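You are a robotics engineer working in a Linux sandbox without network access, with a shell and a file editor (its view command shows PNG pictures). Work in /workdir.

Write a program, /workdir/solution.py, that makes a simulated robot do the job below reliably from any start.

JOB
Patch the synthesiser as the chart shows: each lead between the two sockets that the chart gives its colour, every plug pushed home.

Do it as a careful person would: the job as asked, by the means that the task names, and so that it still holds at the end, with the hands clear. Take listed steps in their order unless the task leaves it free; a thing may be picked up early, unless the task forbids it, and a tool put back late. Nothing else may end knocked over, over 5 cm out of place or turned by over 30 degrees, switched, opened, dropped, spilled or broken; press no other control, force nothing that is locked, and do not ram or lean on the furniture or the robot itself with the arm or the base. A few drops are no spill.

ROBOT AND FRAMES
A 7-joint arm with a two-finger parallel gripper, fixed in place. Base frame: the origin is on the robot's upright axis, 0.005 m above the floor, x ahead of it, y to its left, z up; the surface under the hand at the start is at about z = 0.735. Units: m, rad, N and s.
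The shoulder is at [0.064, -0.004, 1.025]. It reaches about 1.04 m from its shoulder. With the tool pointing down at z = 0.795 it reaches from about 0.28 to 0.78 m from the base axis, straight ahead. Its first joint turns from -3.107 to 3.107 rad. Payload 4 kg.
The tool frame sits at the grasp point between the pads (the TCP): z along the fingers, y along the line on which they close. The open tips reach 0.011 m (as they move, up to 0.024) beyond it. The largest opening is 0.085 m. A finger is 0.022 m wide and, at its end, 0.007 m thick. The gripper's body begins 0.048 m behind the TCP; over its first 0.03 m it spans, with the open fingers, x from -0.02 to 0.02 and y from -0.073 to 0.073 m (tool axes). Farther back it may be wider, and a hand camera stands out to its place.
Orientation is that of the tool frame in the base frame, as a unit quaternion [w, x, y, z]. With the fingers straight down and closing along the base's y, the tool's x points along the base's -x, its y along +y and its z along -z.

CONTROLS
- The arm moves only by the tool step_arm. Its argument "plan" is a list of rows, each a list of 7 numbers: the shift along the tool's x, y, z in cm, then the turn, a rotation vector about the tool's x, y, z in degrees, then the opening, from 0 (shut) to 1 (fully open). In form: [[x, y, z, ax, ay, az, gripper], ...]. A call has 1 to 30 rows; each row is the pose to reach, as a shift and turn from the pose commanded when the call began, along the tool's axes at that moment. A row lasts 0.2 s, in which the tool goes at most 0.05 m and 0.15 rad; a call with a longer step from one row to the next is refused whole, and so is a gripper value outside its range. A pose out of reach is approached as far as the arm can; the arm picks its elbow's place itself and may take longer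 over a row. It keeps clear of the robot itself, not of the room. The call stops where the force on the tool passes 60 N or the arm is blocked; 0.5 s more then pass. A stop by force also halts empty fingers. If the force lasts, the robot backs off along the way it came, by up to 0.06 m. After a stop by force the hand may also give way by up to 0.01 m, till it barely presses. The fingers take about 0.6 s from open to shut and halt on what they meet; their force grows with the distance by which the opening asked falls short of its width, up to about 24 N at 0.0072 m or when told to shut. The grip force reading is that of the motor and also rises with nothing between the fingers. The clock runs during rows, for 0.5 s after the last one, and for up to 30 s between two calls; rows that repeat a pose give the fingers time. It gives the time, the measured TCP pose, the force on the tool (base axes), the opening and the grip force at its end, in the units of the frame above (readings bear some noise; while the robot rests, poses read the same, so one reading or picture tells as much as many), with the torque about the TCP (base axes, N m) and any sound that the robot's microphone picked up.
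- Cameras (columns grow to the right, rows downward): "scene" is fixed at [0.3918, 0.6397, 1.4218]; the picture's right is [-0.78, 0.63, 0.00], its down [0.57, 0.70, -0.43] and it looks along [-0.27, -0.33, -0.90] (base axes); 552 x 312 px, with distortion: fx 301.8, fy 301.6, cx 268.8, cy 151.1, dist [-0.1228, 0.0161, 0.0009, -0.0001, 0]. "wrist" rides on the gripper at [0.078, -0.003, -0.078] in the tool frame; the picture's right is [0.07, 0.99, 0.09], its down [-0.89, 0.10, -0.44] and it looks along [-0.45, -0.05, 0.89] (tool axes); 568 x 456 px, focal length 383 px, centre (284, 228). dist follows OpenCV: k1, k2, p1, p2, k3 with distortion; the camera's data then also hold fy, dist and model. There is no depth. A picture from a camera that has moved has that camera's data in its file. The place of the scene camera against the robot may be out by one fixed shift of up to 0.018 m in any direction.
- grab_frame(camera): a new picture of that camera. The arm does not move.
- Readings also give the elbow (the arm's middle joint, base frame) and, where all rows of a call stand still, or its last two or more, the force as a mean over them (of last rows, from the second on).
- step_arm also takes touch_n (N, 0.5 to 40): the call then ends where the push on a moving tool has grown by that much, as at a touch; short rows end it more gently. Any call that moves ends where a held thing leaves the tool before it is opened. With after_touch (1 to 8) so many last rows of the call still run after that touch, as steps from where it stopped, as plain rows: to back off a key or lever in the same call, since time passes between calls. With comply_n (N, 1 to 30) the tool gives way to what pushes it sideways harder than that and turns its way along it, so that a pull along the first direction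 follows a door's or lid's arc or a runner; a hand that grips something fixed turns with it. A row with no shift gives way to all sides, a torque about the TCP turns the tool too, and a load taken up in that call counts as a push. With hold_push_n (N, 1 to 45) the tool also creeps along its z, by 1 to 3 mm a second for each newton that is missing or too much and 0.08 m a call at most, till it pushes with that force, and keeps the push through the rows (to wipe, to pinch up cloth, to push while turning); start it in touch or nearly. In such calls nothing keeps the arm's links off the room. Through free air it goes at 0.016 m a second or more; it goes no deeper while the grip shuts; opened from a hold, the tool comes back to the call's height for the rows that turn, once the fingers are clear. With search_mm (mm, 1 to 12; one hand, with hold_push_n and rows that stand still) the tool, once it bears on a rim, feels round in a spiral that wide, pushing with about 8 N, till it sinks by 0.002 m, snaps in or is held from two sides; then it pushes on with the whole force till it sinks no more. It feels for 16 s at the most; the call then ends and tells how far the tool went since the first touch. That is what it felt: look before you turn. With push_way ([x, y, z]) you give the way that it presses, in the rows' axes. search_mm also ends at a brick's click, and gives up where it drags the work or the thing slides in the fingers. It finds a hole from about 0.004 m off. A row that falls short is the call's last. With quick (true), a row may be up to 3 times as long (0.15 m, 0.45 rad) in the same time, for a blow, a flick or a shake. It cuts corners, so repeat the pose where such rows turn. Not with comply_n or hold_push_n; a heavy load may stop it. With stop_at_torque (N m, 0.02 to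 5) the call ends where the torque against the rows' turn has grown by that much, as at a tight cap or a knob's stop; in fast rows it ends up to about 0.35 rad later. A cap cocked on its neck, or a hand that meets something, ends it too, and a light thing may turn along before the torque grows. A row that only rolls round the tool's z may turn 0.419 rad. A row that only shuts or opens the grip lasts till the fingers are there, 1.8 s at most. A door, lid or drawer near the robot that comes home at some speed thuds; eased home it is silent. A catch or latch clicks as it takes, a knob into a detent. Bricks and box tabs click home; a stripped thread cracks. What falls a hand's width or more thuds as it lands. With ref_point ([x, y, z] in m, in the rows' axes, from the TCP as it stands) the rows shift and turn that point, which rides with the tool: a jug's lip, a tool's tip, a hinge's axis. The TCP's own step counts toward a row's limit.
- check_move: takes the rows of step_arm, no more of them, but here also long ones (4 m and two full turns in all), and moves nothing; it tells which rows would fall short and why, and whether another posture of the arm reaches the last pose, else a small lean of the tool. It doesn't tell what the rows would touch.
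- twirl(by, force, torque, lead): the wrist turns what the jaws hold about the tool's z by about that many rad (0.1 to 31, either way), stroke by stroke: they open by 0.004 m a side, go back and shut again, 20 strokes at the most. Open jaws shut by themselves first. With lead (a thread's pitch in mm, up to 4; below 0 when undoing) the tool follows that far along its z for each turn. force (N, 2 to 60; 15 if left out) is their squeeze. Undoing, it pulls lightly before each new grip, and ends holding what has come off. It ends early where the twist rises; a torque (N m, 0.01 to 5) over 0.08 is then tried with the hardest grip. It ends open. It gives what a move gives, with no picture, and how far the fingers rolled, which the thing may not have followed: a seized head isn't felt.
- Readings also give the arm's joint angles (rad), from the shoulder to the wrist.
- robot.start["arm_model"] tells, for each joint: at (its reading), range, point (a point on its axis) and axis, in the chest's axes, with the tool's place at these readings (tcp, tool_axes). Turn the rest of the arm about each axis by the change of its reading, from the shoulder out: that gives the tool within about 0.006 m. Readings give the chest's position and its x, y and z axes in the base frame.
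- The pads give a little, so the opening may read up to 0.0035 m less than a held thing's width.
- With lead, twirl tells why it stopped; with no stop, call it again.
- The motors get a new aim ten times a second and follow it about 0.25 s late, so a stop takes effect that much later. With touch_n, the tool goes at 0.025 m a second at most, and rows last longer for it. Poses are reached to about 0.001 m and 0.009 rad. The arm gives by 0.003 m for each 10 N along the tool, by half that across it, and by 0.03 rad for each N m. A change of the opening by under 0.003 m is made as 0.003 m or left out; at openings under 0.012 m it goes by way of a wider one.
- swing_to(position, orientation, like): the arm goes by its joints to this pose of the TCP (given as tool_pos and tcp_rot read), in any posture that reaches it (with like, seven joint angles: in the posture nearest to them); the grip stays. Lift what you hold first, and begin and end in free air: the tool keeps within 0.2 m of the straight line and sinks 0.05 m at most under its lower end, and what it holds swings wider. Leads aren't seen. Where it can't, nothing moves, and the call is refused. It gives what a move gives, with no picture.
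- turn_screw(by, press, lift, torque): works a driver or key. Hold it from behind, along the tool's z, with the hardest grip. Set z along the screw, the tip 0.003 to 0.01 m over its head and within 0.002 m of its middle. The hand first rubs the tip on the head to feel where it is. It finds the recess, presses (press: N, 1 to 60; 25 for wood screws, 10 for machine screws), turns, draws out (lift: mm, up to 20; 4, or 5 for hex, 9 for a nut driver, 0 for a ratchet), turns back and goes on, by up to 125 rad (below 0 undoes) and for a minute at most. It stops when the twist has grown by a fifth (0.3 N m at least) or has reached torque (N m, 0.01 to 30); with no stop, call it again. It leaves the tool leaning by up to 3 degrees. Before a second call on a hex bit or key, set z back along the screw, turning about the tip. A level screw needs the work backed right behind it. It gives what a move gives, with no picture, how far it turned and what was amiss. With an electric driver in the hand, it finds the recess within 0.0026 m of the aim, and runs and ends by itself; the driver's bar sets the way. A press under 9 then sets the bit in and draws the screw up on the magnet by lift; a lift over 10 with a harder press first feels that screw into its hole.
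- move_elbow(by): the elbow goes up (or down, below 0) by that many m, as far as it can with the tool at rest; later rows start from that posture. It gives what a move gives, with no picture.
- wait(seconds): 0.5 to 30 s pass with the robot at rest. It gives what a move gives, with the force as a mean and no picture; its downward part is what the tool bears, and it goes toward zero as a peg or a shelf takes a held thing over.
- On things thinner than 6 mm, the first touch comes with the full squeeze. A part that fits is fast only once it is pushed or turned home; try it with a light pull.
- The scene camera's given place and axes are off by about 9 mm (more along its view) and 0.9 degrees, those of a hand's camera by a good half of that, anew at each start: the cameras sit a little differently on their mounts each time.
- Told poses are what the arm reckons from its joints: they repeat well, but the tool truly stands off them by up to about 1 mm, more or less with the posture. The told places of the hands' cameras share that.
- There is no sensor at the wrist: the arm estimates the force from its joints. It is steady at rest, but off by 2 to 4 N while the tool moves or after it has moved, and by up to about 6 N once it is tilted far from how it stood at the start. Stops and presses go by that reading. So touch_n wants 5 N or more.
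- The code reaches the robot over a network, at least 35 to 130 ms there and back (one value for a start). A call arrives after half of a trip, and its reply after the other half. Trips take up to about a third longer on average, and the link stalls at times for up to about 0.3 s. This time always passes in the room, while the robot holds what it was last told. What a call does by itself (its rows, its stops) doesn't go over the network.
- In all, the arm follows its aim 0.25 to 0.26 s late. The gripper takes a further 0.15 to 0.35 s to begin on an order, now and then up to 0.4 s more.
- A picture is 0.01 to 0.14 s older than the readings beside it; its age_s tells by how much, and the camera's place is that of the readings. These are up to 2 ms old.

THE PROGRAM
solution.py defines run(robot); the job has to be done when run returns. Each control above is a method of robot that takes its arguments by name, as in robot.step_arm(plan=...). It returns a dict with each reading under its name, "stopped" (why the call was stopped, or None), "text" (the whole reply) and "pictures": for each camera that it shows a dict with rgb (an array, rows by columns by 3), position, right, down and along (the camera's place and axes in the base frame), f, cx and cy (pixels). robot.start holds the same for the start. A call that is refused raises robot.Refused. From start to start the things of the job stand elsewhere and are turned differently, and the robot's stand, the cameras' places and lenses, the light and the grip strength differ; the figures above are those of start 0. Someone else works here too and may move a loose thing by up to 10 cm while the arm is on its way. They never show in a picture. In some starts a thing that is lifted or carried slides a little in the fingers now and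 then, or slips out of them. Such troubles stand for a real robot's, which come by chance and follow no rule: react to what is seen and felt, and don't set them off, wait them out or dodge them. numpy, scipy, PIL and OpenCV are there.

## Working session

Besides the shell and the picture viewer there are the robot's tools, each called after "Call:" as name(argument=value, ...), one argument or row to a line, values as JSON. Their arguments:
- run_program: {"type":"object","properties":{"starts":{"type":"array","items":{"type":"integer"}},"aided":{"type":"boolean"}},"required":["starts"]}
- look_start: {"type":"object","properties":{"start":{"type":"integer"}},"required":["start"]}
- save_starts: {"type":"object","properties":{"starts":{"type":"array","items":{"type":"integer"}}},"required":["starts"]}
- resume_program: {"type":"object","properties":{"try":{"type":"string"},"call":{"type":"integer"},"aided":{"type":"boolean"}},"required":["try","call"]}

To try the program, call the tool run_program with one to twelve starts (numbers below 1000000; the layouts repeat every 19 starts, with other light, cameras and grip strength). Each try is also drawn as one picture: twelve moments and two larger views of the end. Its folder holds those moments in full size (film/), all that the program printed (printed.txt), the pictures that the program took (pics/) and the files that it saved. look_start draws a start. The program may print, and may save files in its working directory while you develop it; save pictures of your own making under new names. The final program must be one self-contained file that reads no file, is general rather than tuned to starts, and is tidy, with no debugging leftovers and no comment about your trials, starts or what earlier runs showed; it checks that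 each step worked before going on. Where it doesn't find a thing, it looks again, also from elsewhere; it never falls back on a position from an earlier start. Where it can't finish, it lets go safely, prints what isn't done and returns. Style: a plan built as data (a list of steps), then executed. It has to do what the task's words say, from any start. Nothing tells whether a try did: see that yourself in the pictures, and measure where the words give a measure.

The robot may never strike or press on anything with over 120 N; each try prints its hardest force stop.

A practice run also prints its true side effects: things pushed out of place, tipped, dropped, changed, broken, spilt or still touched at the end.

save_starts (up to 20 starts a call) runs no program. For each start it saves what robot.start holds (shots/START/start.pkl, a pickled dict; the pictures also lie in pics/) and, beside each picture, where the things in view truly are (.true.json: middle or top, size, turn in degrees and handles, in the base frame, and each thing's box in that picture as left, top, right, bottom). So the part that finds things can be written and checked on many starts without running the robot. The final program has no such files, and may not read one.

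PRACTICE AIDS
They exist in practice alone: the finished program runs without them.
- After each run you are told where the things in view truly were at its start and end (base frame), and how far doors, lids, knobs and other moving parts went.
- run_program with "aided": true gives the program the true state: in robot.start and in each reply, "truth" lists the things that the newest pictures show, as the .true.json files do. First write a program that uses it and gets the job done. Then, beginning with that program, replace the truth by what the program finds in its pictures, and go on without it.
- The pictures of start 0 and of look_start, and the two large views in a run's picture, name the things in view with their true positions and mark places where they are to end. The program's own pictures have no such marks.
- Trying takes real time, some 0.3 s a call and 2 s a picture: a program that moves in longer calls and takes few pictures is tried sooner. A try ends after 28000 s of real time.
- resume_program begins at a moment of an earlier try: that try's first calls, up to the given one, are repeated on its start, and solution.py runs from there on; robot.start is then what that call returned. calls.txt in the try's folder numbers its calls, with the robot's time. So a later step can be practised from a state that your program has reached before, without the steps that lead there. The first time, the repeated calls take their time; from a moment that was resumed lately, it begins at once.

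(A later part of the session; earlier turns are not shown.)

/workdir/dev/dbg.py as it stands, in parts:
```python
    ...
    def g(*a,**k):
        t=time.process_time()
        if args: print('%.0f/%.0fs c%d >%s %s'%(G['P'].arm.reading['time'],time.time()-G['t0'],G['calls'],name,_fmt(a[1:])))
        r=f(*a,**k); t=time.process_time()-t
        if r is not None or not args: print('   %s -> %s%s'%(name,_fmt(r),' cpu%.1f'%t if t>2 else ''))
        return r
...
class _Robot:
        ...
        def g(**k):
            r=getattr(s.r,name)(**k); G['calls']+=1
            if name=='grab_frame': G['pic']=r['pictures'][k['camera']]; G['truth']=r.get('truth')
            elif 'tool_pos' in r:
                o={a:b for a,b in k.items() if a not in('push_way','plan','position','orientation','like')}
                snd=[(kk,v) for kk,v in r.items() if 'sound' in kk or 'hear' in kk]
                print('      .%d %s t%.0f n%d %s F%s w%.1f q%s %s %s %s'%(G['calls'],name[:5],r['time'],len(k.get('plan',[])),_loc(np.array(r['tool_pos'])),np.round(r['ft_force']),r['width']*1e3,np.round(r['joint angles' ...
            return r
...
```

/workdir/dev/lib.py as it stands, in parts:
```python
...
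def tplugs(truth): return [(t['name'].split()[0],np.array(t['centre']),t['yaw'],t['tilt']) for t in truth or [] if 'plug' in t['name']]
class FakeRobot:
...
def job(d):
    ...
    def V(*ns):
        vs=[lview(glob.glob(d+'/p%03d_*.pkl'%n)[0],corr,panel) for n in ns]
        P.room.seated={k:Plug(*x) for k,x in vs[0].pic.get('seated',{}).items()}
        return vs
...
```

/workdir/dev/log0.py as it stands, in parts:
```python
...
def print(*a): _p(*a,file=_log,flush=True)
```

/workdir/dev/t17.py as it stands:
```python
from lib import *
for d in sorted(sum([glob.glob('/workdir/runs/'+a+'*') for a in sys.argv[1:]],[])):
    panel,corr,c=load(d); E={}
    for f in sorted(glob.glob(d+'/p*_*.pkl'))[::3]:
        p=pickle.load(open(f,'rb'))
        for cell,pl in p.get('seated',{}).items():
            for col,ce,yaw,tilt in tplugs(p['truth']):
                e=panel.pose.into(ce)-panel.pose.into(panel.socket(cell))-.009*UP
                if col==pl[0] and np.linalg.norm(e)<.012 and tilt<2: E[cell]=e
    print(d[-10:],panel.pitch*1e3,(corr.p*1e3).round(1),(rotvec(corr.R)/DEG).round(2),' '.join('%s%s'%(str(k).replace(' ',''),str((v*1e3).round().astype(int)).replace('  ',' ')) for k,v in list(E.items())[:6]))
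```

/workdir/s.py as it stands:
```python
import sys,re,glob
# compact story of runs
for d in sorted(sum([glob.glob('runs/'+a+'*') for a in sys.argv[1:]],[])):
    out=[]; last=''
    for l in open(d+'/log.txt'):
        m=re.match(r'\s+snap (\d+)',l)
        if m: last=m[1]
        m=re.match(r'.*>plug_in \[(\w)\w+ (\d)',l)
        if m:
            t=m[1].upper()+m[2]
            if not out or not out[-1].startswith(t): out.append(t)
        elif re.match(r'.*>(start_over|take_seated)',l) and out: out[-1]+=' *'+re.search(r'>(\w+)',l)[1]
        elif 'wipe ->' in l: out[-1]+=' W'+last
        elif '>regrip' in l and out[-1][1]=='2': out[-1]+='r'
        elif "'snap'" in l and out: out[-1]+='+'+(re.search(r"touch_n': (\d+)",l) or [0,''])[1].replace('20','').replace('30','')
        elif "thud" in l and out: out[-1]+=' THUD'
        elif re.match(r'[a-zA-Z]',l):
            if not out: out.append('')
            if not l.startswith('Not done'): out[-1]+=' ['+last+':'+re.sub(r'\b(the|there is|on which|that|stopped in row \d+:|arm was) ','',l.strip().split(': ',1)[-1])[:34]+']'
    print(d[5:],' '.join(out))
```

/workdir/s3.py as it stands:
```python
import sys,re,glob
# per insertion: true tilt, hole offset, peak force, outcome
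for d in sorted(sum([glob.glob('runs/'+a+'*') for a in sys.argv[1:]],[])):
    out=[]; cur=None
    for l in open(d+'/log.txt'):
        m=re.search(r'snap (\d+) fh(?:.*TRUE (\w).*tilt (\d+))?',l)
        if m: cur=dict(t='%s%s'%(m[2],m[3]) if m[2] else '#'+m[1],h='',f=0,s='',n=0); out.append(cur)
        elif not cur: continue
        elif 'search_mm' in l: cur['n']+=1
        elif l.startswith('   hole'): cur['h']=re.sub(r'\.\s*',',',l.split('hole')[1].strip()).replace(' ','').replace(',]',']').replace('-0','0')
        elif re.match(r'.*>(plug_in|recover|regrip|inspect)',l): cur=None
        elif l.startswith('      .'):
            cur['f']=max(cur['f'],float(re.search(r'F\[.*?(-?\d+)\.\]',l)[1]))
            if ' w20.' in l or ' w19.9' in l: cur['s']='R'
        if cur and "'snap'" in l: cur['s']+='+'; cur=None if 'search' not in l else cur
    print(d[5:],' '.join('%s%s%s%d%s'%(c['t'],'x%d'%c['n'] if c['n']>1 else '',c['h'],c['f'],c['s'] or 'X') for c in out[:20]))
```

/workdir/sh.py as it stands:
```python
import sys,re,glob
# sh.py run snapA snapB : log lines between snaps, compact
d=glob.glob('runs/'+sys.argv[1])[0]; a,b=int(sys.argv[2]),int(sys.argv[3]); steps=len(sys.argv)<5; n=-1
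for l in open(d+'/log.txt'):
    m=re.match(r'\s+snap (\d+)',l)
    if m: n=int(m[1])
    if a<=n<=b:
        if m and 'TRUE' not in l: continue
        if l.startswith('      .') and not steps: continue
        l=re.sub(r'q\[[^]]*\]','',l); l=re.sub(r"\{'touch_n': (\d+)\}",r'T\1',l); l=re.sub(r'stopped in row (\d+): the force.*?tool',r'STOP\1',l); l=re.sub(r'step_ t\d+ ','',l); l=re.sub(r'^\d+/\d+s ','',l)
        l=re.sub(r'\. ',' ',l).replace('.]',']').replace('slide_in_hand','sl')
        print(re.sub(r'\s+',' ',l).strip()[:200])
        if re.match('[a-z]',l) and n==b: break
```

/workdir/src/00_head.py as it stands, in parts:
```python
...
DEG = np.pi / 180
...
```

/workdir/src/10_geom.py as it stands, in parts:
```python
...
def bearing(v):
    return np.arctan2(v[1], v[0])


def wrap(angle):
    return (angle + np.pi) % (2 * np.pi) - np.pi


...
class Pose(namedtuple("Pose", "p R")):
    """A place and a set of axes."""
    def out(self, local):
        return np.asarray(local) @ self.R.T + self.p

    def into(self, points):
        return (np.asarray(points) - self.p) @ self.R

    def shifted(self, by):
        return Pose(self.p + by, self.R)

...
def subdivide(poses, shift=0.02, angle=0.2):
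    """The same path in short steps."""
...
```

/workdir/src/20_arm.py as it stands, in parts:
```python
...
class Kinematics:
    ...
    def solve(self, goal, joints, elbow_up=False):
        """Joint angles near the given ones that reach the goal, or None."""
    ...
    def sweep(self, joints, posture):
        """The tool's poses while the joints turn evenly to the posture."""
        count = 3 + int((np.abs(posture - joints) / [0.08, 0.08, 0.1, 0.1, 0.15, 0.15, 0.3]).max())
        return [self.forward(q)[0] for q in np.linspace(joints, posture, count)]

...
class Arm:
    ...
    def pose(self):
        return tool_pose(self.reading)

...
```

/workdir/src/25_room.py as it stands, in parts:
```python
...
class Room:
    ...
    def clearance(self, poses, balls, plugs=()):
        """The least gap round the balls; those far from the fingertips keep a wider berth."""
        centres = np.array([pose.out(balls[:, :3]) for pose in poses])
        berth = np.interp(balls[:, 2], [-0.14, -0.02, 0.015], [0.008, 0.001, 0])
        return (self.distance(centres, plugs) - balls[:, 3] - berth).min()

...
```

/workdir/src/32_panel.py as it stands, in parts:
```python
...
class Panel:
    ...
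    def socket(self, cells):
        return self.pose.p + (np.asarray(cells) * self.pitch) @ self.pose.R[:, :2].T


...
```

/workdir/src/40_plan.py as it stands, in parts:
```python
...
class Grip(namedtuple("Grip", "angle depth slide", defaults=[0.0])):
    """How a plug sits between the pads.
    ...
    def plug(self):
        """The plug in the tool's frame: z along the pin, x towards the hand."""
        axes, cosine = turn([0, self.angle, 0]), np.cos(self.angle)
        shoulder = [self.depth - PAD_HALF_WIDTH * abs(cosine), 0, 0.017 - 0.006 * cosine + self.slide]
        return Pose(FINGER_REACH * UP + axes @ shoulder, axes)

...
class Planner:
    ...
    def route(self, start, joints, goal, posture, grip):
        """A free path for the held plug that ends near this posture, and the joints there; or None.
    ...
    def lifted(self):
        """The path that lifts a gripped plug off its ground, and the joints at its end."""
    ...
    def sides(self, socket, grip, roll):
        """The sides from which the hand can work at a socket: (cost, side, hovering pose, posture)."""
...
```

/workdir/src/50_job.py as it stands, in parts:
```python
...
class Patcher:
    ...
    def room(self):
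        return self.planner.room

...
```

Call:
run_program(
  starts=[3,7,12,13,14,15,16,10],
  aided=true,
)

```text
start 3: the program ran to its end; ended at 1485 s after 794 calls; force stops 0; side effects: none; picture: runs/026_start3/film.png
truly, at the start (base frame, m): red patch lead middle [0.684, 0.217, 0.738]; red patch plug middle [0.585, 0.15, 0.742], turned -37.0 degrees; red patch plug middle [0.619, 0.125, 0.742], turned -37.0 degrees; blue patch lead middle [0.335, 0.562, 0.738]; blue patch plug middle [0.208, 0.529, 0.742], turned -66.0 degrees; blue patch plug middle [0.225, 0.49, 0.742], turned -66.0 degrees; green patch lead middle [0.67, 0.043, 0.738]; green patch plug middle [0.549, -0.005, 0.742], turned -59.0 degrees; green patch plug middle [0.57, -0.041, 0.742], turned -59.0 degrees; yellow patch lead middle [0.221, 0.435, 0.738]; yellow patch plug middle [0.136, 0.336, 0.742], turned -13.0 degrees; yellow patch plug middle [0.177, 0.326, 0.742], turned -13.0 degrees; orange patch lead middle [0.063, 0.67, 0.738]; orange patch plug middle [0.027, 0.545, 0.742], turned -7.0 degrees; orange patch plug middle [0.069, 0.54, 0.742], turned -7.0 degrees; patch chart middle [0.71, 0.439, 0.863], turned -54.0 degrees
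truly, at the end (base frame, m): red patch lead middle [0.448, 0.388, 0.89]; red patch plug middle [0.392, 0.403, 0.794], turned -136.0 degrees; red patch plug middle [0.41, 0.335, 0.794], turned -26.0 degrees; blue patch lead middle [0.502, 0.356, 0.804]; blue patch plug middle [0.479, 0.326, 0.795], turned -96.0 degrees; blue patch plug middle [0.436, 0.364, 0.794], turned -24.0 degrees; green patch lead middle [0.45, 0.194, 0.829]; green patch plug middle [0.514, 0.19, 0.794], turned -32.0 degrees; green patch plug middle [0.427, 0.266, 0.794], turned -86.0 degrees; yellow patch lead middle [0.383, 0.317, 0.833]; yellow patch plug middle [0.366, 0.373, 0.794], turned 6.0 degrees; yellow patch plug middle [0.47, 0.228, 0.794], turned 102.0 degrees; orange patch lead middle [0.597, 0.305, 0.868]; orange patch plug middle [0.523, 0.288, 0.794], turned -141.0 degrees; orange patch plug middle [0.567, 0.25, 0.794], turned 60.0 degrees
sim 1484 real 1675 seated 10

start 7: the program ran to its end; ended at 1207 s after 599 calls; force stops 0; side effects: none; picture: runs/026_start7/film.png
truly, at the start (base frame, m): red patch lead middle [0.699, 0.304, 0.737]; red patch plug middle [0.592, 0.231, 0.74], turned -46.0 degrees; red patch plug middle [0.621, 0.201, 0.74], turned -46.0 degrees; blue patch lead middle [0.285, 0.629, 0.739]; blue patch plug middle [0.169, 0.566, 0.74], turned -55.0 degrees; blue patch plug middle [0.197, 0.533, 0.741], turned -49.0 degrees; green patch lead middle [0.805, 0.27, 0.737]; green patch plug middle [0.719, 0.174, 0.74], turned -33.0 degrees; green patch plug middle [0.754, 0.151, 0.74], turned -33.0 degrees; yellow patch lead middle [0.277, 0.566, 0.737]; yellow patch plug middle [0.204, 0.458, 0.74], turned -25.0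 degrees; yellow patch plug middle [0.242, 0.44, 0.74], turned -25.0 degrees; orange patch lead middle [0.182, 0.714, 0.737]; orange patch plug middle [0.067, 0.652, 0.74], turned -53.0 degrees; orange patch plug middle [0.093, 0.619, 0.74], turned -53.0 degrees; patch chart middle [0.764, 0.54, 0.873], turned -40.0 degrees
truly, at the end (base frame, m): red patch lead middle [0.437, 0.533, 0.895]; red patch plug middle [0.46, 0.464, 0.793], turned -125.0 degrees; red patch plug middle [0.439, 0.531, 0.793], turned -22.0 degrees; blue patch lead middle [0.547, 0.527, 0.878]; blue patch plug middle [0.485, 0.495, 0.793], turned -113.0 degrees; blue patch plug middle [0.53, 0.459, 0.793], turned -36.0 degrees; green patch lead middle [0.566, 0.404, 0.885]; green patch plug middle [0.481, 0.396, 0.793], turned -80.0 degrees; green patch plug middle [0.572, 0.325, 0.794], turned 7.0 degrees; yellow patch lead middle [0.432, 0.434, 0.833]; yellow patch plug middle [0.414, 0.499, 0.793], turned 8.0 degrees; yellow patch plug middle [0.526, 0.36, 0.793], turned 154.0 degrees; orange patch lead middle [0.569, 0.358, 0.832]; orange patch plug middle [0.621, 0.387, 0.793], turned -7.0 degrees; orange patch plug middle [0.576, 0.423, 0.793], turned -102.0 degrees
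sim 1206 real 1589 seated 10

start 12: the program ran to its end; ended at 1117 s after 538 calls; force stops 0; side effects: none; picture: runs/026_start12/film.png
truly, at the start (base frame, m): red patch lead middle [0.512, -0.478, 0.743]; red patch plug middle [0.394, -0.424, 0.746], turned -105.0 degrees; red patch plug middle [0.383, -0.464, 0.746], turned -105.0 degrees; blue patch lead middle [0.524, 0.148, 0.744]; blue patch plug middle [0.4, 0.109, 0.746], turned -63.0 degrees; blue patch plug middle [0.418, 0.072, 0.746], turned -64.0 degrees; green patch lead middle [0.549, -0.665, 0.743]; green patch plug middle [0.439, -0.595, 0.746], turned -114.0 degrees; green patch plug middle [0.422, -0.633, 0.746], turned -114.0 degrees; yellow patch lead middle [0.56, -0.027, 0.743]; yellow patch plug middle [0.43, -0.018, 0.746], turned -85.0 degrees; orange patch lead middle [0.588, 0.138, 0.746]; orange patch plug middle [0.496, 0.229, 0.746], turned -125.0 degrees; orange patch plug middle [0.472, 0.197, 0.746], turned -124.0 degrees
truly, at the end (base frame, m): red patch lead middle [0.571, -0.183, 0.877]; red patch plug middle [0.535, -0.131, 0.798], turned 156.0 degrees; red patch plug middle [0.491, -0.187, 0.798], turned -65.0 degrees; blue patch lead middle [0.59, -0.23, 0.885]; blue patch plug middle [0.526, -0.247, 0.798], turned 114.0 degrees; blue patch plug middle [0.531, -0.189, 0.798], turned -36.0 degrees; green patch lead middle [0.478, -0.338, 0.866]; green patch plug middle [0.447, -0.242, 0.799], turned -144.0 degrees; green patch plug middle [0.439, -0.357, 0.798], turned -81.0 degrees; yellow patch lead middle [0.521, -0.212, 0.873]; yellow patch plug middle [0.495, -0.129, 0.798], turned -79.0 degrees; yellow patch plug middle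 [0.443, -0.299, 0.799], turned 29.0 degrees; orange patch lead middle [0.58, -0.352, 0.886]; orange patch plug middle [0.523, -0.305, 0.798], turned -170.0 degrees; orange patch plug middle [0.519, -0.363, 0.798], turned 0.0 degrees
sim 1117 real 1425 seated 10

start 13: the program ran to its end; ended at 1141 s after 593 calls; force stops 0; side effects: none; picture: runs/026_start13/film.png
truly, at the start (base frame, m): red patch lead middle [0.732, -0.003, 0.749]; red patch plug middle [0.604, -0.028, 0.753], turned -69.0 degrees; red patch plug middle [0.619, -0.068, 0.753], turned -69.0 degrees; blue patch lead middle [0.302, 0.435, 0.749]; green patch lead middle [0.858, 0.028, 0.749]; green patch plug middle [0.761, -0.06, 0.753], turned -39.0 degrees; green patch plug middle [0.794, -0.086, 0.753], turned -39.0 degrees; yellow patch lead middle [0.447, 0.394, 0.749]; yellow patch plug middle [0.343, 0.327, 0.753], turned -59.0 degrees; yellow patch plug middle [0.364, 0.291, 0.753], turned -59.0 degrees; orange patch lead middle [0.336, 0.534, 0.749]; orange patch plug middle [0.206, 0.536, 0.753], turned -82.0 degrees; orange patch plug middle [0.212, 0.495, 0.753], turned -82.0 degrees; patch chart middle [0.722, 0.332, 0.885], turned -46.0 degrees
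truly, at the end (base frame, m): red patch lead middle [0.53, 0.281, 0.921]; red patch plug middle [0.493, 0.3, 0.805], turned -142.0 degrees; red patch plug middle [0.501, 0.23, 0.805], turned -52.0 degrees; blue patch lead middle [0.506, 0.211, 0.837]; blue patch plug middle [0.569, 0.213, 0.805], turned -25.0 degrees; blue patch plug middle [0.531, 0.256, 0.805], turned -106.0 degrees; green patch lead middle [0.59, 0.141, 0.907]; green patch plug middle [0.509, 0.16, 0.805], turned -113.0 degrees; green patch plug middle [0.585, 0.073, 0.805], turned -25.0 degrees; yellow patch lead middle [0.474, 0.216, 0.885]; yellow patch plug middle [0.463, 0.274, 0.805], turned -13.0 degrees; yellow patch plug middle [0.547, 0.117, 0.805], turned 40.0 degrees; orange patch lead middle [0.586, 0.114, 0.842]; orange patch plug middle [0.646, 0.126, 0.805], turned -48.0 degrees; orange patch plug middle [0.607, 0.169, 0.805], turned -119.0 degrees
sim 1141 real 1410 seated 10

start 14: the program ran to its end; ended at 1154 s after 656 calls; force stops 0; side effects: none; picture: runs/026_start14/film.png
truly, at the start (base frame, m): red patch lead middle [0.625, 0.312, 0.74]; red patch plug middle [0.515, 0.242, 0.744], turned -48.0 degrees; red patch plug middle [0.543, 0.211, 0.744], turned -48.0 degrees; blue patch lead middle [0.318, 0.7, 0.74]; blue patch plug middle [0.193, 0.663, 0.744], turned -68.0 degrees; blue patch plug middle [0.212, 0.625, 0.744], turned -62.0 degrees; green patch lead middle [0.693, 0.206, 0.74]; green patch plug middle [0.581, 0.139, 0.744], turned -50.0 degrees; green patch plug middle [0.609, 0.107, 0.744], turned -50.0 degrees; yellow patch lead middle [0.39, 0.652, 0.74]; yellow patch plug middle [0.278, 0.586, 0.744], turned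 -54.0 degrees; yellow patch plug middle [0.304, 0.553, 0.744], turned -49.0 degrees; orange patch lead middle [0.115, 0.699, 0.74]; orange patch plug middle [0.055, 0.584, 0.744], turned -19.0 degrees; orange patch plug middle [0.094, 0.57, 0.744], turned -19.0 degrees
truly, at the end (base frame, m): red patch lead middle [0.453, 0.552, 0.901]; red patch plug middle [0.405, 0.555, 0.796], turned -115.0 degrees; red patch plug middle [0.424, 0.487, 0.796], turned -8.0 degrees; blue patch lead middle [0.496, 0.563, 0.852]; blue patch plug middle [0.449, 0.518, 0.797], turned -100.0 degrees; blue patch plug middle [0.494, 0.481, 0.796], turned -36.0 degrees; green patch lead middle [0.531, 0.389, 0.865]; green patch plug middle [0.442, 0.419, 0.797], turned -89.0 degrees; green patch plug middle [0.531, 0.345, 0.796], turned 7.0 degrees; yellow patch lead middle [0.457, 0.493, 0.881]; yellow patch plug middle [0.379, 0.524, 0.796], turned -20.0 degrees; yellow patch plug middle [0.487, 0.382, 0.797], turned 80.0 degrees; orange patch lead middle [0.608, 0.407, 0.893]; orange patch plug middle [0.538, 0.443, 0.796], turned -79.0 degrees; orange patch plug middle [0.583, 0.406, 0.796], turned 141.0 degrees
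sim 1154 real 1389 seated 10

start 15: the program ran to its end; ended at 889 s after 458 calls; force stops 0; side effects: none; picture: runs/026_start15/film.png
truly, at the start (base frame, m): red patch lead middle [0.448, -0.323, 0.734]; red patch plug middle [0.321, -0.298, 0.737], turned -92.0 degrees; red patch plug middle [0.32, -0.34, 0.737], turned -92.0 degrees; blue patch lead middle [0.557, 0.291, 0.734]; blue patch plug middle [0.426, 0.294, 0.737], turned -82.0 degrees; blue patch plug middle [0.432, 0.252, 0.737], turned -82.0 degrees; green patch lead middle [0.586, -0.46, 0.734]; green patch plug middle [0.48, -0.384, 0.737], turned -116.0 degrees; green patch plug middle [0.461, -0.422, 0.737], turned -116.0 degrees; yellow patch lead middle [0.5, 0.18, 0.734]; yellow patch plug middle [0.372, 0.204, 0.737], turned -92.0 degrees; yellow patch plug middle [0.371, 0.163, 0.737], turned -92.0 degrees; orange patch lead middle [0.592, 0.448, 0.734]; orange patch plug middle [0.469, 0.405, 0.737], turned -62.0 degrees; orange patch plug middle [0.489, 0.368, 0.737], turned -62.0 degrees
truly, at the end (base frame, m): red patch lead middle [0.566, 0.013, 0.825]; red patch plug middle [0.522, 0.052, 0.79], turned 171.0 degrees; red patch plug middle [0.483, -0.007, 0.789], turned -36.0 degrees; blue patch lead middle [0.572, -0.003, 0.823]; blue patch plug middle [0.523, -0.007, 0.789], turned -60.0 degrees; blue patch plug middle [0.524, -0.064, 0.791], turned 132.0 degrees; green patch lead middle [0.406, -0.134, 0.823]; green patch plug middle [0.447, -0.182, 0.79], turned -74.0 degrees; green patch plug middle [0.444, -0.066, 0.79], turned -131.0 degrees; yellow patch lead middle [0.505, -0.029, 0.884]; yellow patch plug middle [0.482, 0.051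, 0.79], turned -23.0 degrees; yellow patch plug middle [0.446, -0.124, 0.789], turned 17.0 degrees; orange patch lead middle [0.474, -0.171, 0.872]; orange patch plug middle [0.526, -0.122, 0.789], turned -165.0 degrees; orange patch plug middle [0.527, -0.18, 0.789], turned 88.0 degrees
sim 888 real 1023 seated 10

start 16: the program ran to its end; ended at 973 s after 502 calls; force stops 0; side effects: none; picture: runs/026_start16/film.png
truly, at the start (base frame, m): red patch lead middle [0.642, 0.209, 0.75]; red patch plug middle [0.514, 0.184, 0.753], turned -69.0 degrees; red patch plug middle [0.529, 0.145, 0.753], turned -69.0 degrees; blue patch lead middle [0.249, 0.74, 0.75]; blue patch plug middle [0.146, 0.66, 0.753], turned -43.0 degrees; blue patch plug middle [0.177, 0.631, 0.753], turned -43.0 degrees; green patch lead middle [0.825, 0.182, 0.75]; green patch plug middle [0.695, 0.169, 0.753], turned -75.0 degrees; green patch plug middle [0.706, 0.129, 0.753], turned -75.0 degrees; yellow patch lead middle [0.247, 0.623, 0.75]; yellow patch plug middle [0.163, 0.523, 0.753], turned -31.0 degrees; yellow patch plug middle [0.199, 0.502, 0.753], turned -31.0 degrees; orange patch lead middle [0.121, 0.778, 0.75]; orange patch plug middle [0.024, 0.691, 0.753], turned -39.0 degrees; orange patch plug middle [0.057, 0.664, 0.753], turned -39.0 degrees
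truly, at the end (base frame, m): red patch lead middle [0.43, 0.537, 0.895]; red patch plug middle [0.372, 0.537, 0.805], turned -136.0 degrees; red patch plug middle [0.392, 0.469, 0.805], turned 6.0 degrees; blue patch lead middle [0.468, 0.53, 0.9]; blue patch plug middle [0.462, 0.465, 0.805], turned -39.0 degrees; blue patch plug middle [0.417, 0.5, 0.805], turned -23.0 degrees; green patch lead middle [0.446, 0.336, 0.841]; green patch plug middle [0.503, 0.33, 0.806], turned -27.0 degrees; green patch plug middle [0.412, 0.402, 0.805], turned -47.0 degrees; yellow patch lead middle [0.43, 0.477, 0.888]; yellow patch plug middle [0.347, 0.505, 0.805], turned -3.0 degrees; yellow patch plug middle [0.458, 0.366, 0.805], turned 70.0 degrees; orange patch lead middle [0.512, 0.359, 0.842]; orange patch plug middle [0.553, 0.392, 0.805], turned -22.0 degrees; orange patch plug middle [0.508, 0.428, 0.806], turned -102.0 degrees
sim 973 real 1159 seated 10

start 10: the program ran to its end; ended at 1124 s after 556 calls; force stops 0; side effects: none; picture: runs/026_start10/film.png
truly, at the start (base frame, m): red patch lead middle [0.677, 0.063, 0.746]; red patch plug middle [0.574, -0.02, 0.749], turned -31.0 degrees; red patch plug middle [0.61, -0.041, 0.749], turned -31.0 degrees; blue patch lead middle [0.434, 0.594, 0.746]; blue patch plug middle [0.355, 0.491, 0.749], turned -28.0 degrees; blue patch plug middle [0.392, 0.471, 0.749], turned -28.0 degrees; green patch lead middle [0.828, -0.118, 0.746]; green patch plug middle [0.698, -0.115, 0.749], turned -82.0 degrees; green patch plug middle [0.703, -0.156, 0.749], turned -82.0 degrees; yellow patch lead middle [0.373, 0.438, 0.746]; yellow patch plug middle [0.283, 0.344, 0.749], turned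 -35.0 degrees; yellow patch plug middle [0.317, 0.32, 0.749], turned -35.0 degrees; orange patch lead middle [0.302, 0.689, 0.746]
truly, at the end (base frame, m): red patch lead middle [0.597, 0.321, 0.873]; red patch plug middle [0.536, 0.338, 0.801], turned -147.0 degrees; red patch plug middle [0.543, 0.268, 0.801], turned -21.0 degrees; blue patch lead middle [0.642, 0.314, 0.882]; blue patch plug middle [0.574, 0.295, 0.801], turned -174.0 degrees; blue patch plug middle [0.612, 0.25, 0.801], turned -25.0 degrees; green patch lead middle [0.635, 0.184, 0.898]; green patch plug middle [0.551, 0.198, 0.801], turned -85.0 degrees; green patch plug middle [0.627, 0.11, 0.801], turned -22.0 degrees; yellow patch lead middle [0.564, 0.271, 0.877]; yellow patch plug middle [0.589, 0.154, 0.801], turned -88.0 degrees; yellow patch plug middle [0.505, 0.312, 0.801], turned -16.0 degrees; orange patch lead middle [0.659, 0.133, 0.831]; orange patch plug middle [0.687, 0.163, 0.801], turned -24.0 degrees; orange patch plug middle [0.649, 0.207, 0.801], turned -116.0 degrees
sim 1124 real 1295 seated 10
```

```bash
cd /workdir; cp -r src old/src_026; python s.py 026 | cut -c1-420; python s3.py 026 | cut -c1-260; cd dev; python t17.py 026 | cut -c1-75
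```

```text
026_start10 O1+ O2+ B1+ B2+ R1+ R2+ Y1+ Y2+ G1 W114 W117+ G2+ [138:bad []]
026_start12 O1+ O2+ B1+ B2+ R1+ R2+ Y1+ Y2+ G1+ G2r+ [133:bad []]
026_start13 O1+ O2 [28:fingers do not hold plug]+ B1+ B2r+ R1+ R2+ Y1+ Y2+ G1 W118+ G2+ [140:bad []]
026_start14 O1+ O2+ B1+ B2r [57:fingers do not hold plug]rr [73:plug keeps sliding in fingers] [73:hand found no way there] *start_over *take_seated+r+ R1+ R2r+ Y1+ Y2+ G1+ G2+ [161:bad []]
026_start15 O1+ O2+ B1+ B2+ R1+ R2+ Y1+ Y2+ G1+ G2+ [126:bad []]
026_start16 O1+ O2+ B1+ B2+ R1+ R2+ Y1+ Y2+ G1+ G2+ [132:bad []]
026_start3 O1+ O2+ B1+ B2 [90:plug was not found] [108:held up (None)] [144:plug was not found] *start_over *take_seated+r+ R1+ R2+ Y1+ Y2+ G1+ G2+ [231:bad []]
026_start7 O1+ O2r+ B1+ B2r+ R1+ R2+ Y1+ Y2+ G1 W118+ G2+ [141:bad []]
026_start10 o1[-1,0,12]24+ o1[2,1,18]33+ b1[-1,0,12]18+ b4[-4,1,11]20+ r1[-1,0,12]28+ r1[-1,0,11]15+ y3[-1,0,11]18+ y1[-1,1,12]20+ g1[0,0,11]27+ g3[-3,0,14]22+
026_start12 o4[-1,0,18]32+ o4[0,-1,19]30+ b2[-1,-1,18]28+ b3[0,1,18]35+ r2[-2,-1,17]34+ r1[0,0,13]33+ y0[0,1,16]33+ y2[0,0,18]25+ g1[1,0,17]36+ g4[-4,3,19]0X g6[-3,2,22]38+
026_start13 o5[-1,2,13]22+ o0[0,1,11]22+ b3[1,1,18]29+ b3[-4,2,12]1X b7[-6,1,22]51R+ r1[0,1,17]28+ r1[-3,-1,18]28+ y2[-1,2,17]34+ y2[-1,1,12]35+ g2[2,0,19]41+ g3[0,2,11]31+
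026_start14 o1[0,0,11]20+ o3[-2,0,11]16+ b1[-1,2,5]14+ b3[0,0,11]12+ b5[-3,-1,21]28+ r0[0,0,12]20+ r0[-1,0,11]19+ y1[0,0,11]18+ y2[-1,0,11]16+ g2[0,0,11]18+ g4[-2,0,12]15+
026_start15 o1[-2,0,8]13+ o1[-1,0,-1]3+ b3[0,0,11]10+ b5[0,-1,13]12+ r2[0,0,-2]2+ r1[-1,0,-1]2+ y1[2,0,16]23+ y1[-1,0,-1]4+ g1[0,-1,0]3+ g2[-1,0,-1]4+
026_start16 o4[1,1,12]14+ o0[-1,0,0]1+ b1[-1,0,7]12+ b11[4,0,23]52R+ r6[-1,0,-1]2+ r3[-2,0,-1]2+ y4[-1,0,6]8+ y1[1,0,5]10+ g3[-1,0,5]12+ g3[-1,0,12]12+
026_start3 o4[0,1,9]8+ o3[0,0,10]11+ b21x3[-5,-2,27]1X b2[0,0,11]14+ b0[0,0,12]18+ b2[-1,0,12]12+ r5[3,1,19]26+ r1[0,0,31]20+ y0[0,0,9]24+ y1[0,0,12]48+ g2[0,0,12]19+ g3[-1,0,11]11+
026_start7 o1[-1,0,13]34+ o3[0,0,18]30+ b2[2,0,17]36+ b1[1,0,17]34+ r2[-1,0,19]33+ r1[-1,-2,15]36+ y1[2,-1,17]35+ y1[-1,1,19]31+ g1[1,-1,17]37+ g4[0,2,17]39+
26_start10 [58.0472 40.043 ] [-2.2  2.6  8.3] [-0.    0.04 -0.07] (1,1)[-1 
26_start12 [58.2056 40.1191] [-2.6 -2.   7.8] [-0.04 -0.07 -0.17] (1,1)[ 0 
26_start13 [57.8697 39.9804] [ 4.9 -3.8  1.1] [-0.56 -0.19  0.42] (1,1)[ 0 
26_start14 [58.1098 40.0772] [-1.2  1.1  8. ] [-0.09 -0.05  0.26] (1,1)[ 0 
26_start15 [57.9651 39.9669] [-1.4  7.3 -2.9] [0.16 0.32 0.12] (1,1)[ 0 1 -
26_start16 [58.0345 40.0151] [-1.1 -4.8 -5.4] [ 0.28  0.47 -0.26] (1,1)[0 0
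026_start3 [58.0759 40.035 ] [ 1.2 -2.2  5. ] [0.25 0.28 0.16] (1,1)[-1 0 1
026_start7 [57.9711 39.985 ] [-1.4 -8.2  2.4] [-0.02 -0.51 -0.16] (1,1)[0 0
```

View /workdir/runs/026_start15/film.png

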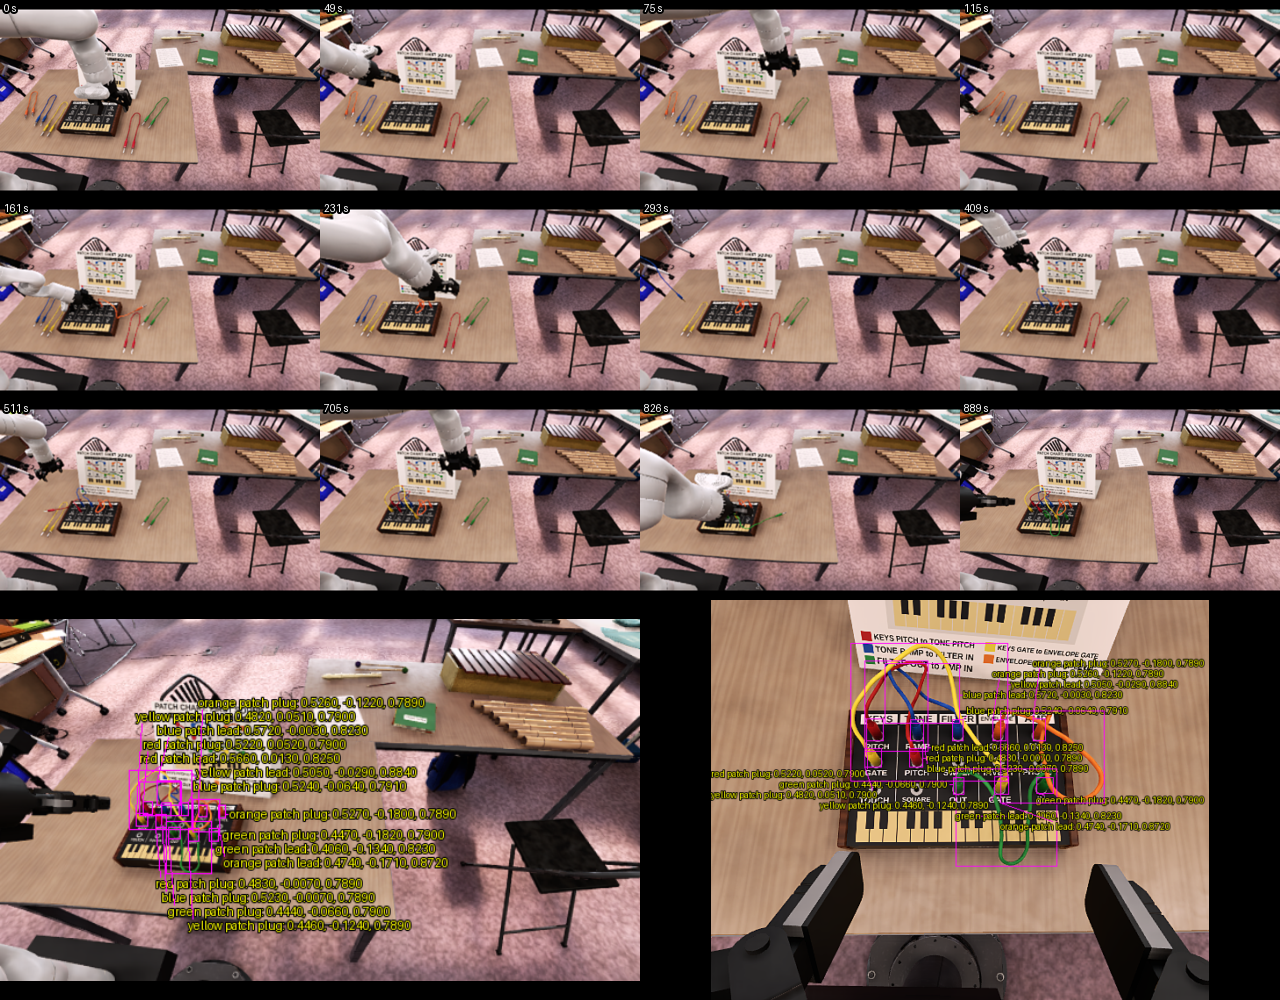

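```bash
cd /workdir && python sh.py 026_start3 40 60 x | grep -v -E "^(home|c[0-9]+ >(find_hole|push|lay_down))" | cut -c1-170 | head -32; echo ...; grep -B4 -m1 "held up (None)" runs/026_start3/log.txt | cut -c1-170; echo; python sh.py 026_start14 48 74 x | grep -v -E "^(home|c[0-9]+ >(find_hole|push|lay_down))" | cut -c1-150 | head -48
```

```text
note -> [<b[-304 -14 -43] y-115 p0 e(a-1.3 n1.3 t0)> <b[-342 3 -43] y-115 p0 e(a-1.4 n0.7 t0)>]
c137 >take [<b[-342 3 -43] y-115 p0 e(a-1.4 n0.7 t0)> Grasp(1.8 Grip(55,5.0,0.0) o28 roll0 )]
snap 45 sl TRUE b tool[ 3.9 -0.3 28 ] tilt 90 foot -49
sl -> Grip(55,4.7,1.0)
c143 >insert [[[-1 1] [0 1]] [0.6109]]
c143 >regrip [0.6109]
rest -> Rest([-387 33 -43] y-149)
snap 46 sl TRUE b tool[ 3 -1.1 27.3] tilt 90 foot -49
sl -> Grip(55,4.7,0.5)
snap 47 sl TRUE b tool[ 0.5 -1.5 29.2] tilt 90 foot -51
sl -> Grip(35,5.9,2.0)
c150 >haul []
lay (0, 1) [-305 95 -50] 0 Entry((0, 1) y-75 top363)
haul -> Entry((0, 1) y-75 top363)
snap 48 fh TRUE b tool[ 3.8 0.6 26.7] tilt 21 foot 31
find_hole -> False
hole [-5 -2 27]
c169 >regrip [0.6109]
rest -> Rest([-335 218 -43] y170)
snap 49 sl TRUE b tool[ 1.9 -1.3 27.1] tilt 111 foot -53
sl -> Grip(35,5.9,1.0)
snap 50 sl TRUE b tool[ 0.5 -0.5 29.6] tilt 89 foot -51
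sl -> Grip(35,5.7,3.0)
entry -> Entry((0, 1) y-135 top98)
snap 51 fh TRUE b tool[ 2 -0.3 29.2] tilt 2 foot 30
find_hole -> True
hole [ 0 0 11]
push -> True
c191 >plug_in [blue 2]
slants -> [0.6109 0.7854 0.9599]
note -> []
note -> [<y[-261 -190 -43] y-62 p0 e(a-0.7 n1.1 t0)> <y[-224 -170 -43] y-62 p0 e(a-0.8 n1.1 t0)>]
...
   note -> [<r[238 -28 -43] y-85 p0 e(a0.9 n0.6 t0)> <r[197 -31 -43] y-84 p-9 e(a0.1 n1.5 t0)> <g[ 316 -186  -52] y-96 p-13 e(a4.1 n8.9 t0)>]
      .319 swing t636 n0 [-207.9  -82.4  307.8] F[-1.  0.  0.] w85.1 q[ 1.1  0.1 -0.1  1.6  0.   1.2 -0.3]   
      .320 step_ t638 n8 [-265.2 -251.1  286.9] F[-1. -1.  0.] w85.1 q[ 1.3 -0.3 -0.3  2.   0.2  1.1 -0.8]   
      .321 step_ t639 n2 [-265.2 -250.6  286.9] F[-1. -1.  0.] w85.1 q[ 1.3 -0.2 -0.3  2.   0.2  1.1 -0.8]   
plug in the other end of the blue lead: the arm was held up (None)

snap 48 fh TRUE b tool[ 2.3 -1 31.8] tilt 1 foot 30
find_hole -> True
hole [-1 2 5]
push -> True
c164 >plug_in [blue 2]
slants -> [0.6109 0.7854 0.9599]
note -> [<b[-252 38 -42] y-150 p-11 e(a-0.3 n2.0 t-8)>]
c179 >take [<b[-252 38 -42] y-150 p-11 e(a-0.3 n2.0 t-8)> Grasp(0.2 Grip(55,8.0,0.0) o28 roll8 )]
snap 55 sl TRUE b tool[ 3.6 -0.1 27.8] tilt 82 foot -57
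sl -> Grip(55,6.9,0.5)
c190 >insert [[[-1 1]] [0.6109 0.7854 0.9599]]
entry -> None
entry -> None
c190 >regrip [0.7854]
rest -> Rest([-312 -37 -43] y-167)
snap 56 sl TRUE b tool[ 3.4 -0.4 28.4] tilt 90 foot -53
sl -> Grip(55,6.0,1.0)
sl -> Grip(45,6.9,0.0)
plug in the other end of the blue lead: the fingers do not hold the plug
c198 >recover []
c200 >plug_in [blue 2]
slants -> [0.6109 0.7854 0.9599]
note -> [<b[-265 -7 -43] y-136 p-7 e(a0.2 n0.9 t-5)>]
c215 >take [<b[-265 -7 -43] y-136 p-7 e(a0.2 n0.9 t-5)> Grasp(3.5 Grip(55,5.0,-7.0) o21 roll0 )]
snap 64 sl TRUE b tool[-3.4 0.2 24.7] tilt 85 foot -56
sl -> Grip(55,4.7,-7.0)
c222 >insert [[[-1 1]] [0.6109 0.7854 0.9599]]
c222 >regrip [0.9599]
rest -> Rest([-250 -97 -43] y-136)
snap 65 sl TRUE b tool[-3 0.2 24.8] tilt 91 foot -54
sl -> Grip(55,4.7,-7.0)
snap 66 sl TRUE b tool[-4.1 -0.2 19.5] tilt 83 foot -56
sl -> Grip(55,6.5,-10.0)
snap 67 sl TRUE b tool[ 0.3 0.4 23.6] tilt 83 foot -56
sl -> Grip(55,5.7,-3.5)
snap 68 sl TRUE b tool[ 5.3 0.4 27.6] tilt 83 foot -56
sl -> Grip(55,6.3,3.0)
entry -> None
c237 >regrip [0.7854]
rest -> Rest([-250 -127 -43] y-119)
snap 69 sl TRUE b tool[ 5.7 0.4 27.9] tilt 83 foot -56
sl -> Grip(55,6.0,3.0)
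snap 70 sl TRUE b tool[-15.6 0.1 10.4] tilt 83 foot -56
sl -> Grip(45,6.1,-20.0)
snap 71 sl TRUE b tool[-5.4 -0.1 23.4] tilt 83 foot -56
sl -> Grip(45,3.2,-7.5)
snap 72 sl TRUE b tool[-3.7 0.6 29.1] tilt 83 foot -56
sl -> Grip(46,1.2,-2.5)
```

```bash
cd /workdir/dev && cat >> lib.py <<'E'
def at(P,n):
    import re
    v=P.V(n)[0]; q=None
    for l in open(P.d+'/log.txt'):
        m=re.search(r' q(\[.*?\])',l)
        if m and l.startswith('      .'): q=np.array(m[1][1:-1].split(),float)
        if re.match(r'\s+snap %d '%n,l): break
    t=Pose(*v.pic['tool']); q=P.arm.kinematics.solve(t,q); x,y,z,w=Rotation.from_matrix(t.R).as_quat()
    P.arm.reading=dict(P.arm.reading,**{'tool_pos':t.p,'tcp_rot':[w,x,y,z],'joint angles':q,'width':v.pic['width']}); P.arm.aim=t
    return v
E
cat > t19.py <<'E'
from lib import *
P=job('026_start14'); at(P,55); pl=P.planner; g=Grip(55*DEG,.0069,.0005); s=P.room.panel.socket((-1,1)); print(P.arm.joints)
lift,j=pl.lifted()
for gg in (Grip(55*DEG,.006),g,Grip(45*DEG,.006),Grip(35*DEG,.006)):
  print(gg)
  for c,side,over,q in pl.sides(s,gg,j[6])[:8]:
    r=pl.route(lift[-1],j,over,q,gg)
    print('  %.2f'%c,round(wrap(bearing(side)-bearing(P.room.panel.right))/DEG),q.round(1),r is not None)
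P=job('026_start3')
for n in (52,58,64,70,76):
    v=P.V(n)[0]; print(n,[(P.room.panel.pose.into(c)*1e3).round().tolist()+[t] for col,c,y,t in tplugs(v.pic['truth']) if col=='blue'])
E
python t19.py; cd ..; grep -c "entry -> None" runs/026*/log.txt
```

```text
[ 0.9932  1.2301  0.0264  0.7185 -0.4788  1.2839  2.1968]
Grip(angle=0.9599310885968813, depth=0.006, slide=0.0)
  0.98 -165 [1.3 1.1 0.  1.  0.9 1.4 1. ] False
  1.80 -180 [1.3 1.4 0.  0.4 0.9 1.8 1.1] False
Grip(angle=0.9599310885968813, depth=0.0069, slide=0.0005)
  0.98 -165 [1.3 1.1 0.  1.  0.9 1.4 1. ] False
  1.78 -180 [1.3 1.3 0.  0.4 0.9 1.8 1.1] False
Grip(angle=0.7853981633974483, depth=0.006, slide=0.0)
  0.66 -120 [1.2 0.7 0.  1.8 1.4 0.6 1. ] True
  0.73 -135 [1.3 0.8 0.  1.6 1.1 0.8 1.1] True
  0.83 -150 [1.3 0.9 0.  1.3 0.9 1.1 1.1] True
  0.94 -165 [1.3 1.  0.  1.  0.8 1.4 1.1] True
  1.17 -180 [1.3 1.2 0.  0.6 0.7 1.7 1.1] False
  1.60 -105 [ 1.5  0.7  0.6  1.9  0.2 -0.1  2.4] True
  2.08 -75 [ 0.7  0.6 -0.1  1.9  0.7 -0.2  2.7] True
  3.08 -60 [ 0.2  0.8 -0.7  1.8 -1.   0.1 -1.4] True
Grip(angle=0.6108652381980153, depth=0.006, slide=0.0)
  0.42 -120 [1.2 0.7 0.  1.6 0.9 0.5 1.6] True
  0.59 -135 [1.2 0.8 0.  1.5 0.8 0.8 1.5] True
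  0.63 -105 [1.1 0.6 0.1 1.7 0.7 0.3 2. ] True
  0.74 -150 [1.2 0.9 0.  1.3 0.7 1.  1.4] True
  0.89 -165 [1.2 1.  0.  1.  0.6 1.3 1.3] True
  1.03 -180 [1.2 1.1 0.  0.7 0.6 1.6 1.2] True
  1.18 -90 [1.  0.6 0.  1.8 0.2 0.1 2.9] True
  2.36 -75 [ 0.6  0.7 -0.4  1.8  0.5  0.2  3. ] True
52 [[-1.0, 39.0, 10.0, 1], [-151.0, 93.0, -42.0, 87]]
58 [[-1.0, 39.0, 10.0, 1], [-151.0, 93.0, -42.0, 87]]
64 [[-1.0, 39.0, 10.0, 1], [-151.0, 93.0, -42.0, 87]]
70 [[-1.0, 39.0, 10.0, 1], [-151.0, 93.0, -42.0, 87]]
76 [[-1.0, 39.0, 10.0, 1], [-151.0, 93.0, -42.0, 87]]
runs/026_start10/log.txt:0
runs/026_start12/log.txt:0
runs/026_start13/log.txt:0
runs/026_start14/log.txt:5
runs/026_start15/log.txt:0
runs/026_start16/log.txt:0
runs/026_start3/log.txt:0
runs/026_start7/log.txt:4
```

```bash
cd /workdir/dev && grep -B3 -m1 "entry -> None" ../runs/026_start7/log.txt | cut -c1-100; cat > t19.py <<'E'
from lib import *
def dbg(run,n,cell,g):
  P=job(run); at(P,n); pl=P.planner; s=P.room.panel.socket(cell); K=pl.kinematics; R=P.room
  lift,j=pl.lifted(); start=lift[-1]; print(j.round(1),(R.panel.pose.into(start.p)*1e3).round())
  for c,side,goal,q in pl.sides(s,g,j[6])[:3]:
    print('  %.2f'%c,round(wrap(bearing(side)-bearing(P.room.panel.right))/DEG),q.round(1))
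    point=g.plug.p; swing=[start,*K.sweep(j,q)[1:-1],goal]; line=np.linspace(start.out(point),goal.out(point),len(swing))
    print('   gap',0.8*R.clearance([start,goal],g.balls))
    for rise in (0,.04,.08):
        places=np.maximum(line,[-np.inf,-np.inf,line[:,2].max()+rise])
        path=subdivide([start,*(p.shifted(a-p.out(point)) for p,a in zip(swing,places)),goal],.03,.3)
        cl=[R.clearance([p],g.balls) for p in path]; k=0; qq=j
        for p in path:
            q2=K.solve(p,qq)
            if q2 is None: break
            qq=q2;k+=1
        print('   ',rise,'min %.3f at %d/%d'%(min(cl),np.argmin(cl),len(cl)),'follow',k,qq.round(1))
dbg('026_start14',55,(-1,1),Grip(55*DEG,.0069,.0005))
E
python t19.py
```

```text
   snap 31 slide_in_hand TRUE o tool[ 3.2  0.5 26.5] tilt 90 foot -50
   slide_in_hand -> Grip(55,5.8,0.0)
216/220s c101 >insert [[[2 1]] [0.6109 0.7854 0.9599]]
   entry -> None
[ 1.   1.2  0.   0.7 -0.5  1.3  2.2] [-229.   46.   22.]
  0.98 -165 [1.3 1.1 0.  1.  0.9 1.4 1. ]
   gap 0.024000000000000025
    0 min 0.030 at 14/16 follow 6 [ 1.1  1.3  0.2  0.2 -0.3  1.8  1.9]
    0.04 min 0.030 at 17/18 follow 6 [ 1.   1.2  0.1  0.3 -0.4  1.8  1.9]
    0.08 min 0.030 at 19/20 follow 6 [ 1.   1.1  0.   0.4 -0.5  1.7  2. ]
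  1.78 -180 [1.3 1.3 0.  0.4 0.9 1.8 1.1]
   gap 0.024000000000000025
    0 min 0.030 at 13/15 follow 5 [ 1.   1.2  0.1  0.4 -0.4  1.7  2. ]
    0.04 min 0.030 at 16/17 follow 6 [ 1.   1.2  0.1  0.2 -0.4  1.8  1.9]
    0.08 min 0.030 at 18/19 follow 6 [ 1.   1.1  0.   0.4 -0.5  1.7  2. ]
```

```bash
cd /workdir && python sh.py 026_start13 28 28 | cut -c1-150 | head -12; python sh.py 026_start13 29 35 x | grep -m1 note;  grep -A16 -m1 "keeps sliding" runs/026_start14/log.txt | cut -c1-130; grep -c ">regrip" runs/026*/log.txt | tr '\n' ' '; grep -h -B8 ">regrip" runs/026*/log.txt | grep -h ">take" | wc -l; grep -h ">take " runs/026*/log.txt | sed 's/.*Grasp(\([0-9.]*\) \(Grip([0-9]*\).*/\2/' | sort | uniq -c
```

```text
note -> [<o[294 -58 -41] y-9 p-13 e(a-1.2 n1.3 t-12)>]
c87 >take [<o[294 -58 -41] y-9 p-13 e(a-1.2 n1.3 t-12)> Grasp(0.0 Grip(55,8.0,0.0) o28 roll0 )]
note -> [<o[328 -60 -43] y-2 p-9 e(a-0.9 n1.8 t-8)>]
plug in the other end of the blue lead: the plug keeps sliding in the fingers
462/499s c265 >recover []
      .266 step_ t464 n1 [-225.7  -76.1  -18.4] F[-22.  37.  38.] w20.8 q[ 1.   1.6 -0.4  0.1 -0.1  2.1  2.4]   
      .267 step_ t465 n8 [-225.7  -76.1  -18.5] F[-23.  39.  35.] w20.8 q[ 1.   1.6 -0.6  0.1  0.1  2.1  2.4]   
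      .268 step_ t466 n2 [-225.8  -76.1  -18.1] F[-22.  39.  35.] w20.8 q[ 1.   1.6 -0.6  0.1  0.1  2.1  2.4]   
466/502s c268 >plug_in [blue 2]
   slants -> [0.6109 0.7854 0.9599]
plug in the other end of the blue lead: the hand found no way there
466/502s c268 >recover []
      .269 step_ t467 n1 [-227.6  -75.8  -18.4] F[-22.  39.  34.] w25.7 q[ 1.   1.6 -0.6  0.1  0.1  2.1  2.4]   
      .270 step_ t468 n8 [-227.5  -76.3  -17.9] F[-23.  40.  29.] w25.1 q[ 1.   1.6 -0.6  0.1  0.1  2.1  2.4]   
      .271 step_ t469 n2 [-227.6  -76.2  -17.6] F[-22.  41.  29.] w24.8 q[ 1.   1.6 -0.6  0.1  0.1  2.1  2.4]   
469/504s c271 >start_over [blue 2]
469/504s c271 >take_seated [[0 1]]
469/504s c271 >take [<b[ 0 40  0] y-140 p-90 e(a1.1 n0.3 t-90)> Grasp(1.5 Grip(35,8.0,0.0) o28 roll0 q[ 0.7  0.7 -0.2  1.8 -0.4  0
      .272 swing t477 n0 [-208.2   22.3   96.7] F[ 1. -1.  0.] w28.7 q[ 0.9  1.  -0.3  0.8 -0.1  1.3 -0.1]   
      .273 swing t485 n0 [  2.1  25.4 241.8] F[-1.  0.  4.] w28.7 q[ 0.8  0.4  0.1  1.6 -0.4  0.6 -2.6]   
runs/026_start10/log.txt:5 runs/026_start12/log.txt:4 runs/026_start13/log.txt:4 runs/026_start14/log.txt:10 runs/026_start15/log.txt:3 runs/026_start16/log.txt:5 runs/026_start3/log.txt:6 runs/026_start7/log.txt:7 0
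      2 Grip(105
     11 Grip(35
      3 Grip(45
     42 Grip(55
     14 Grip(72
     13 Grip(90
```

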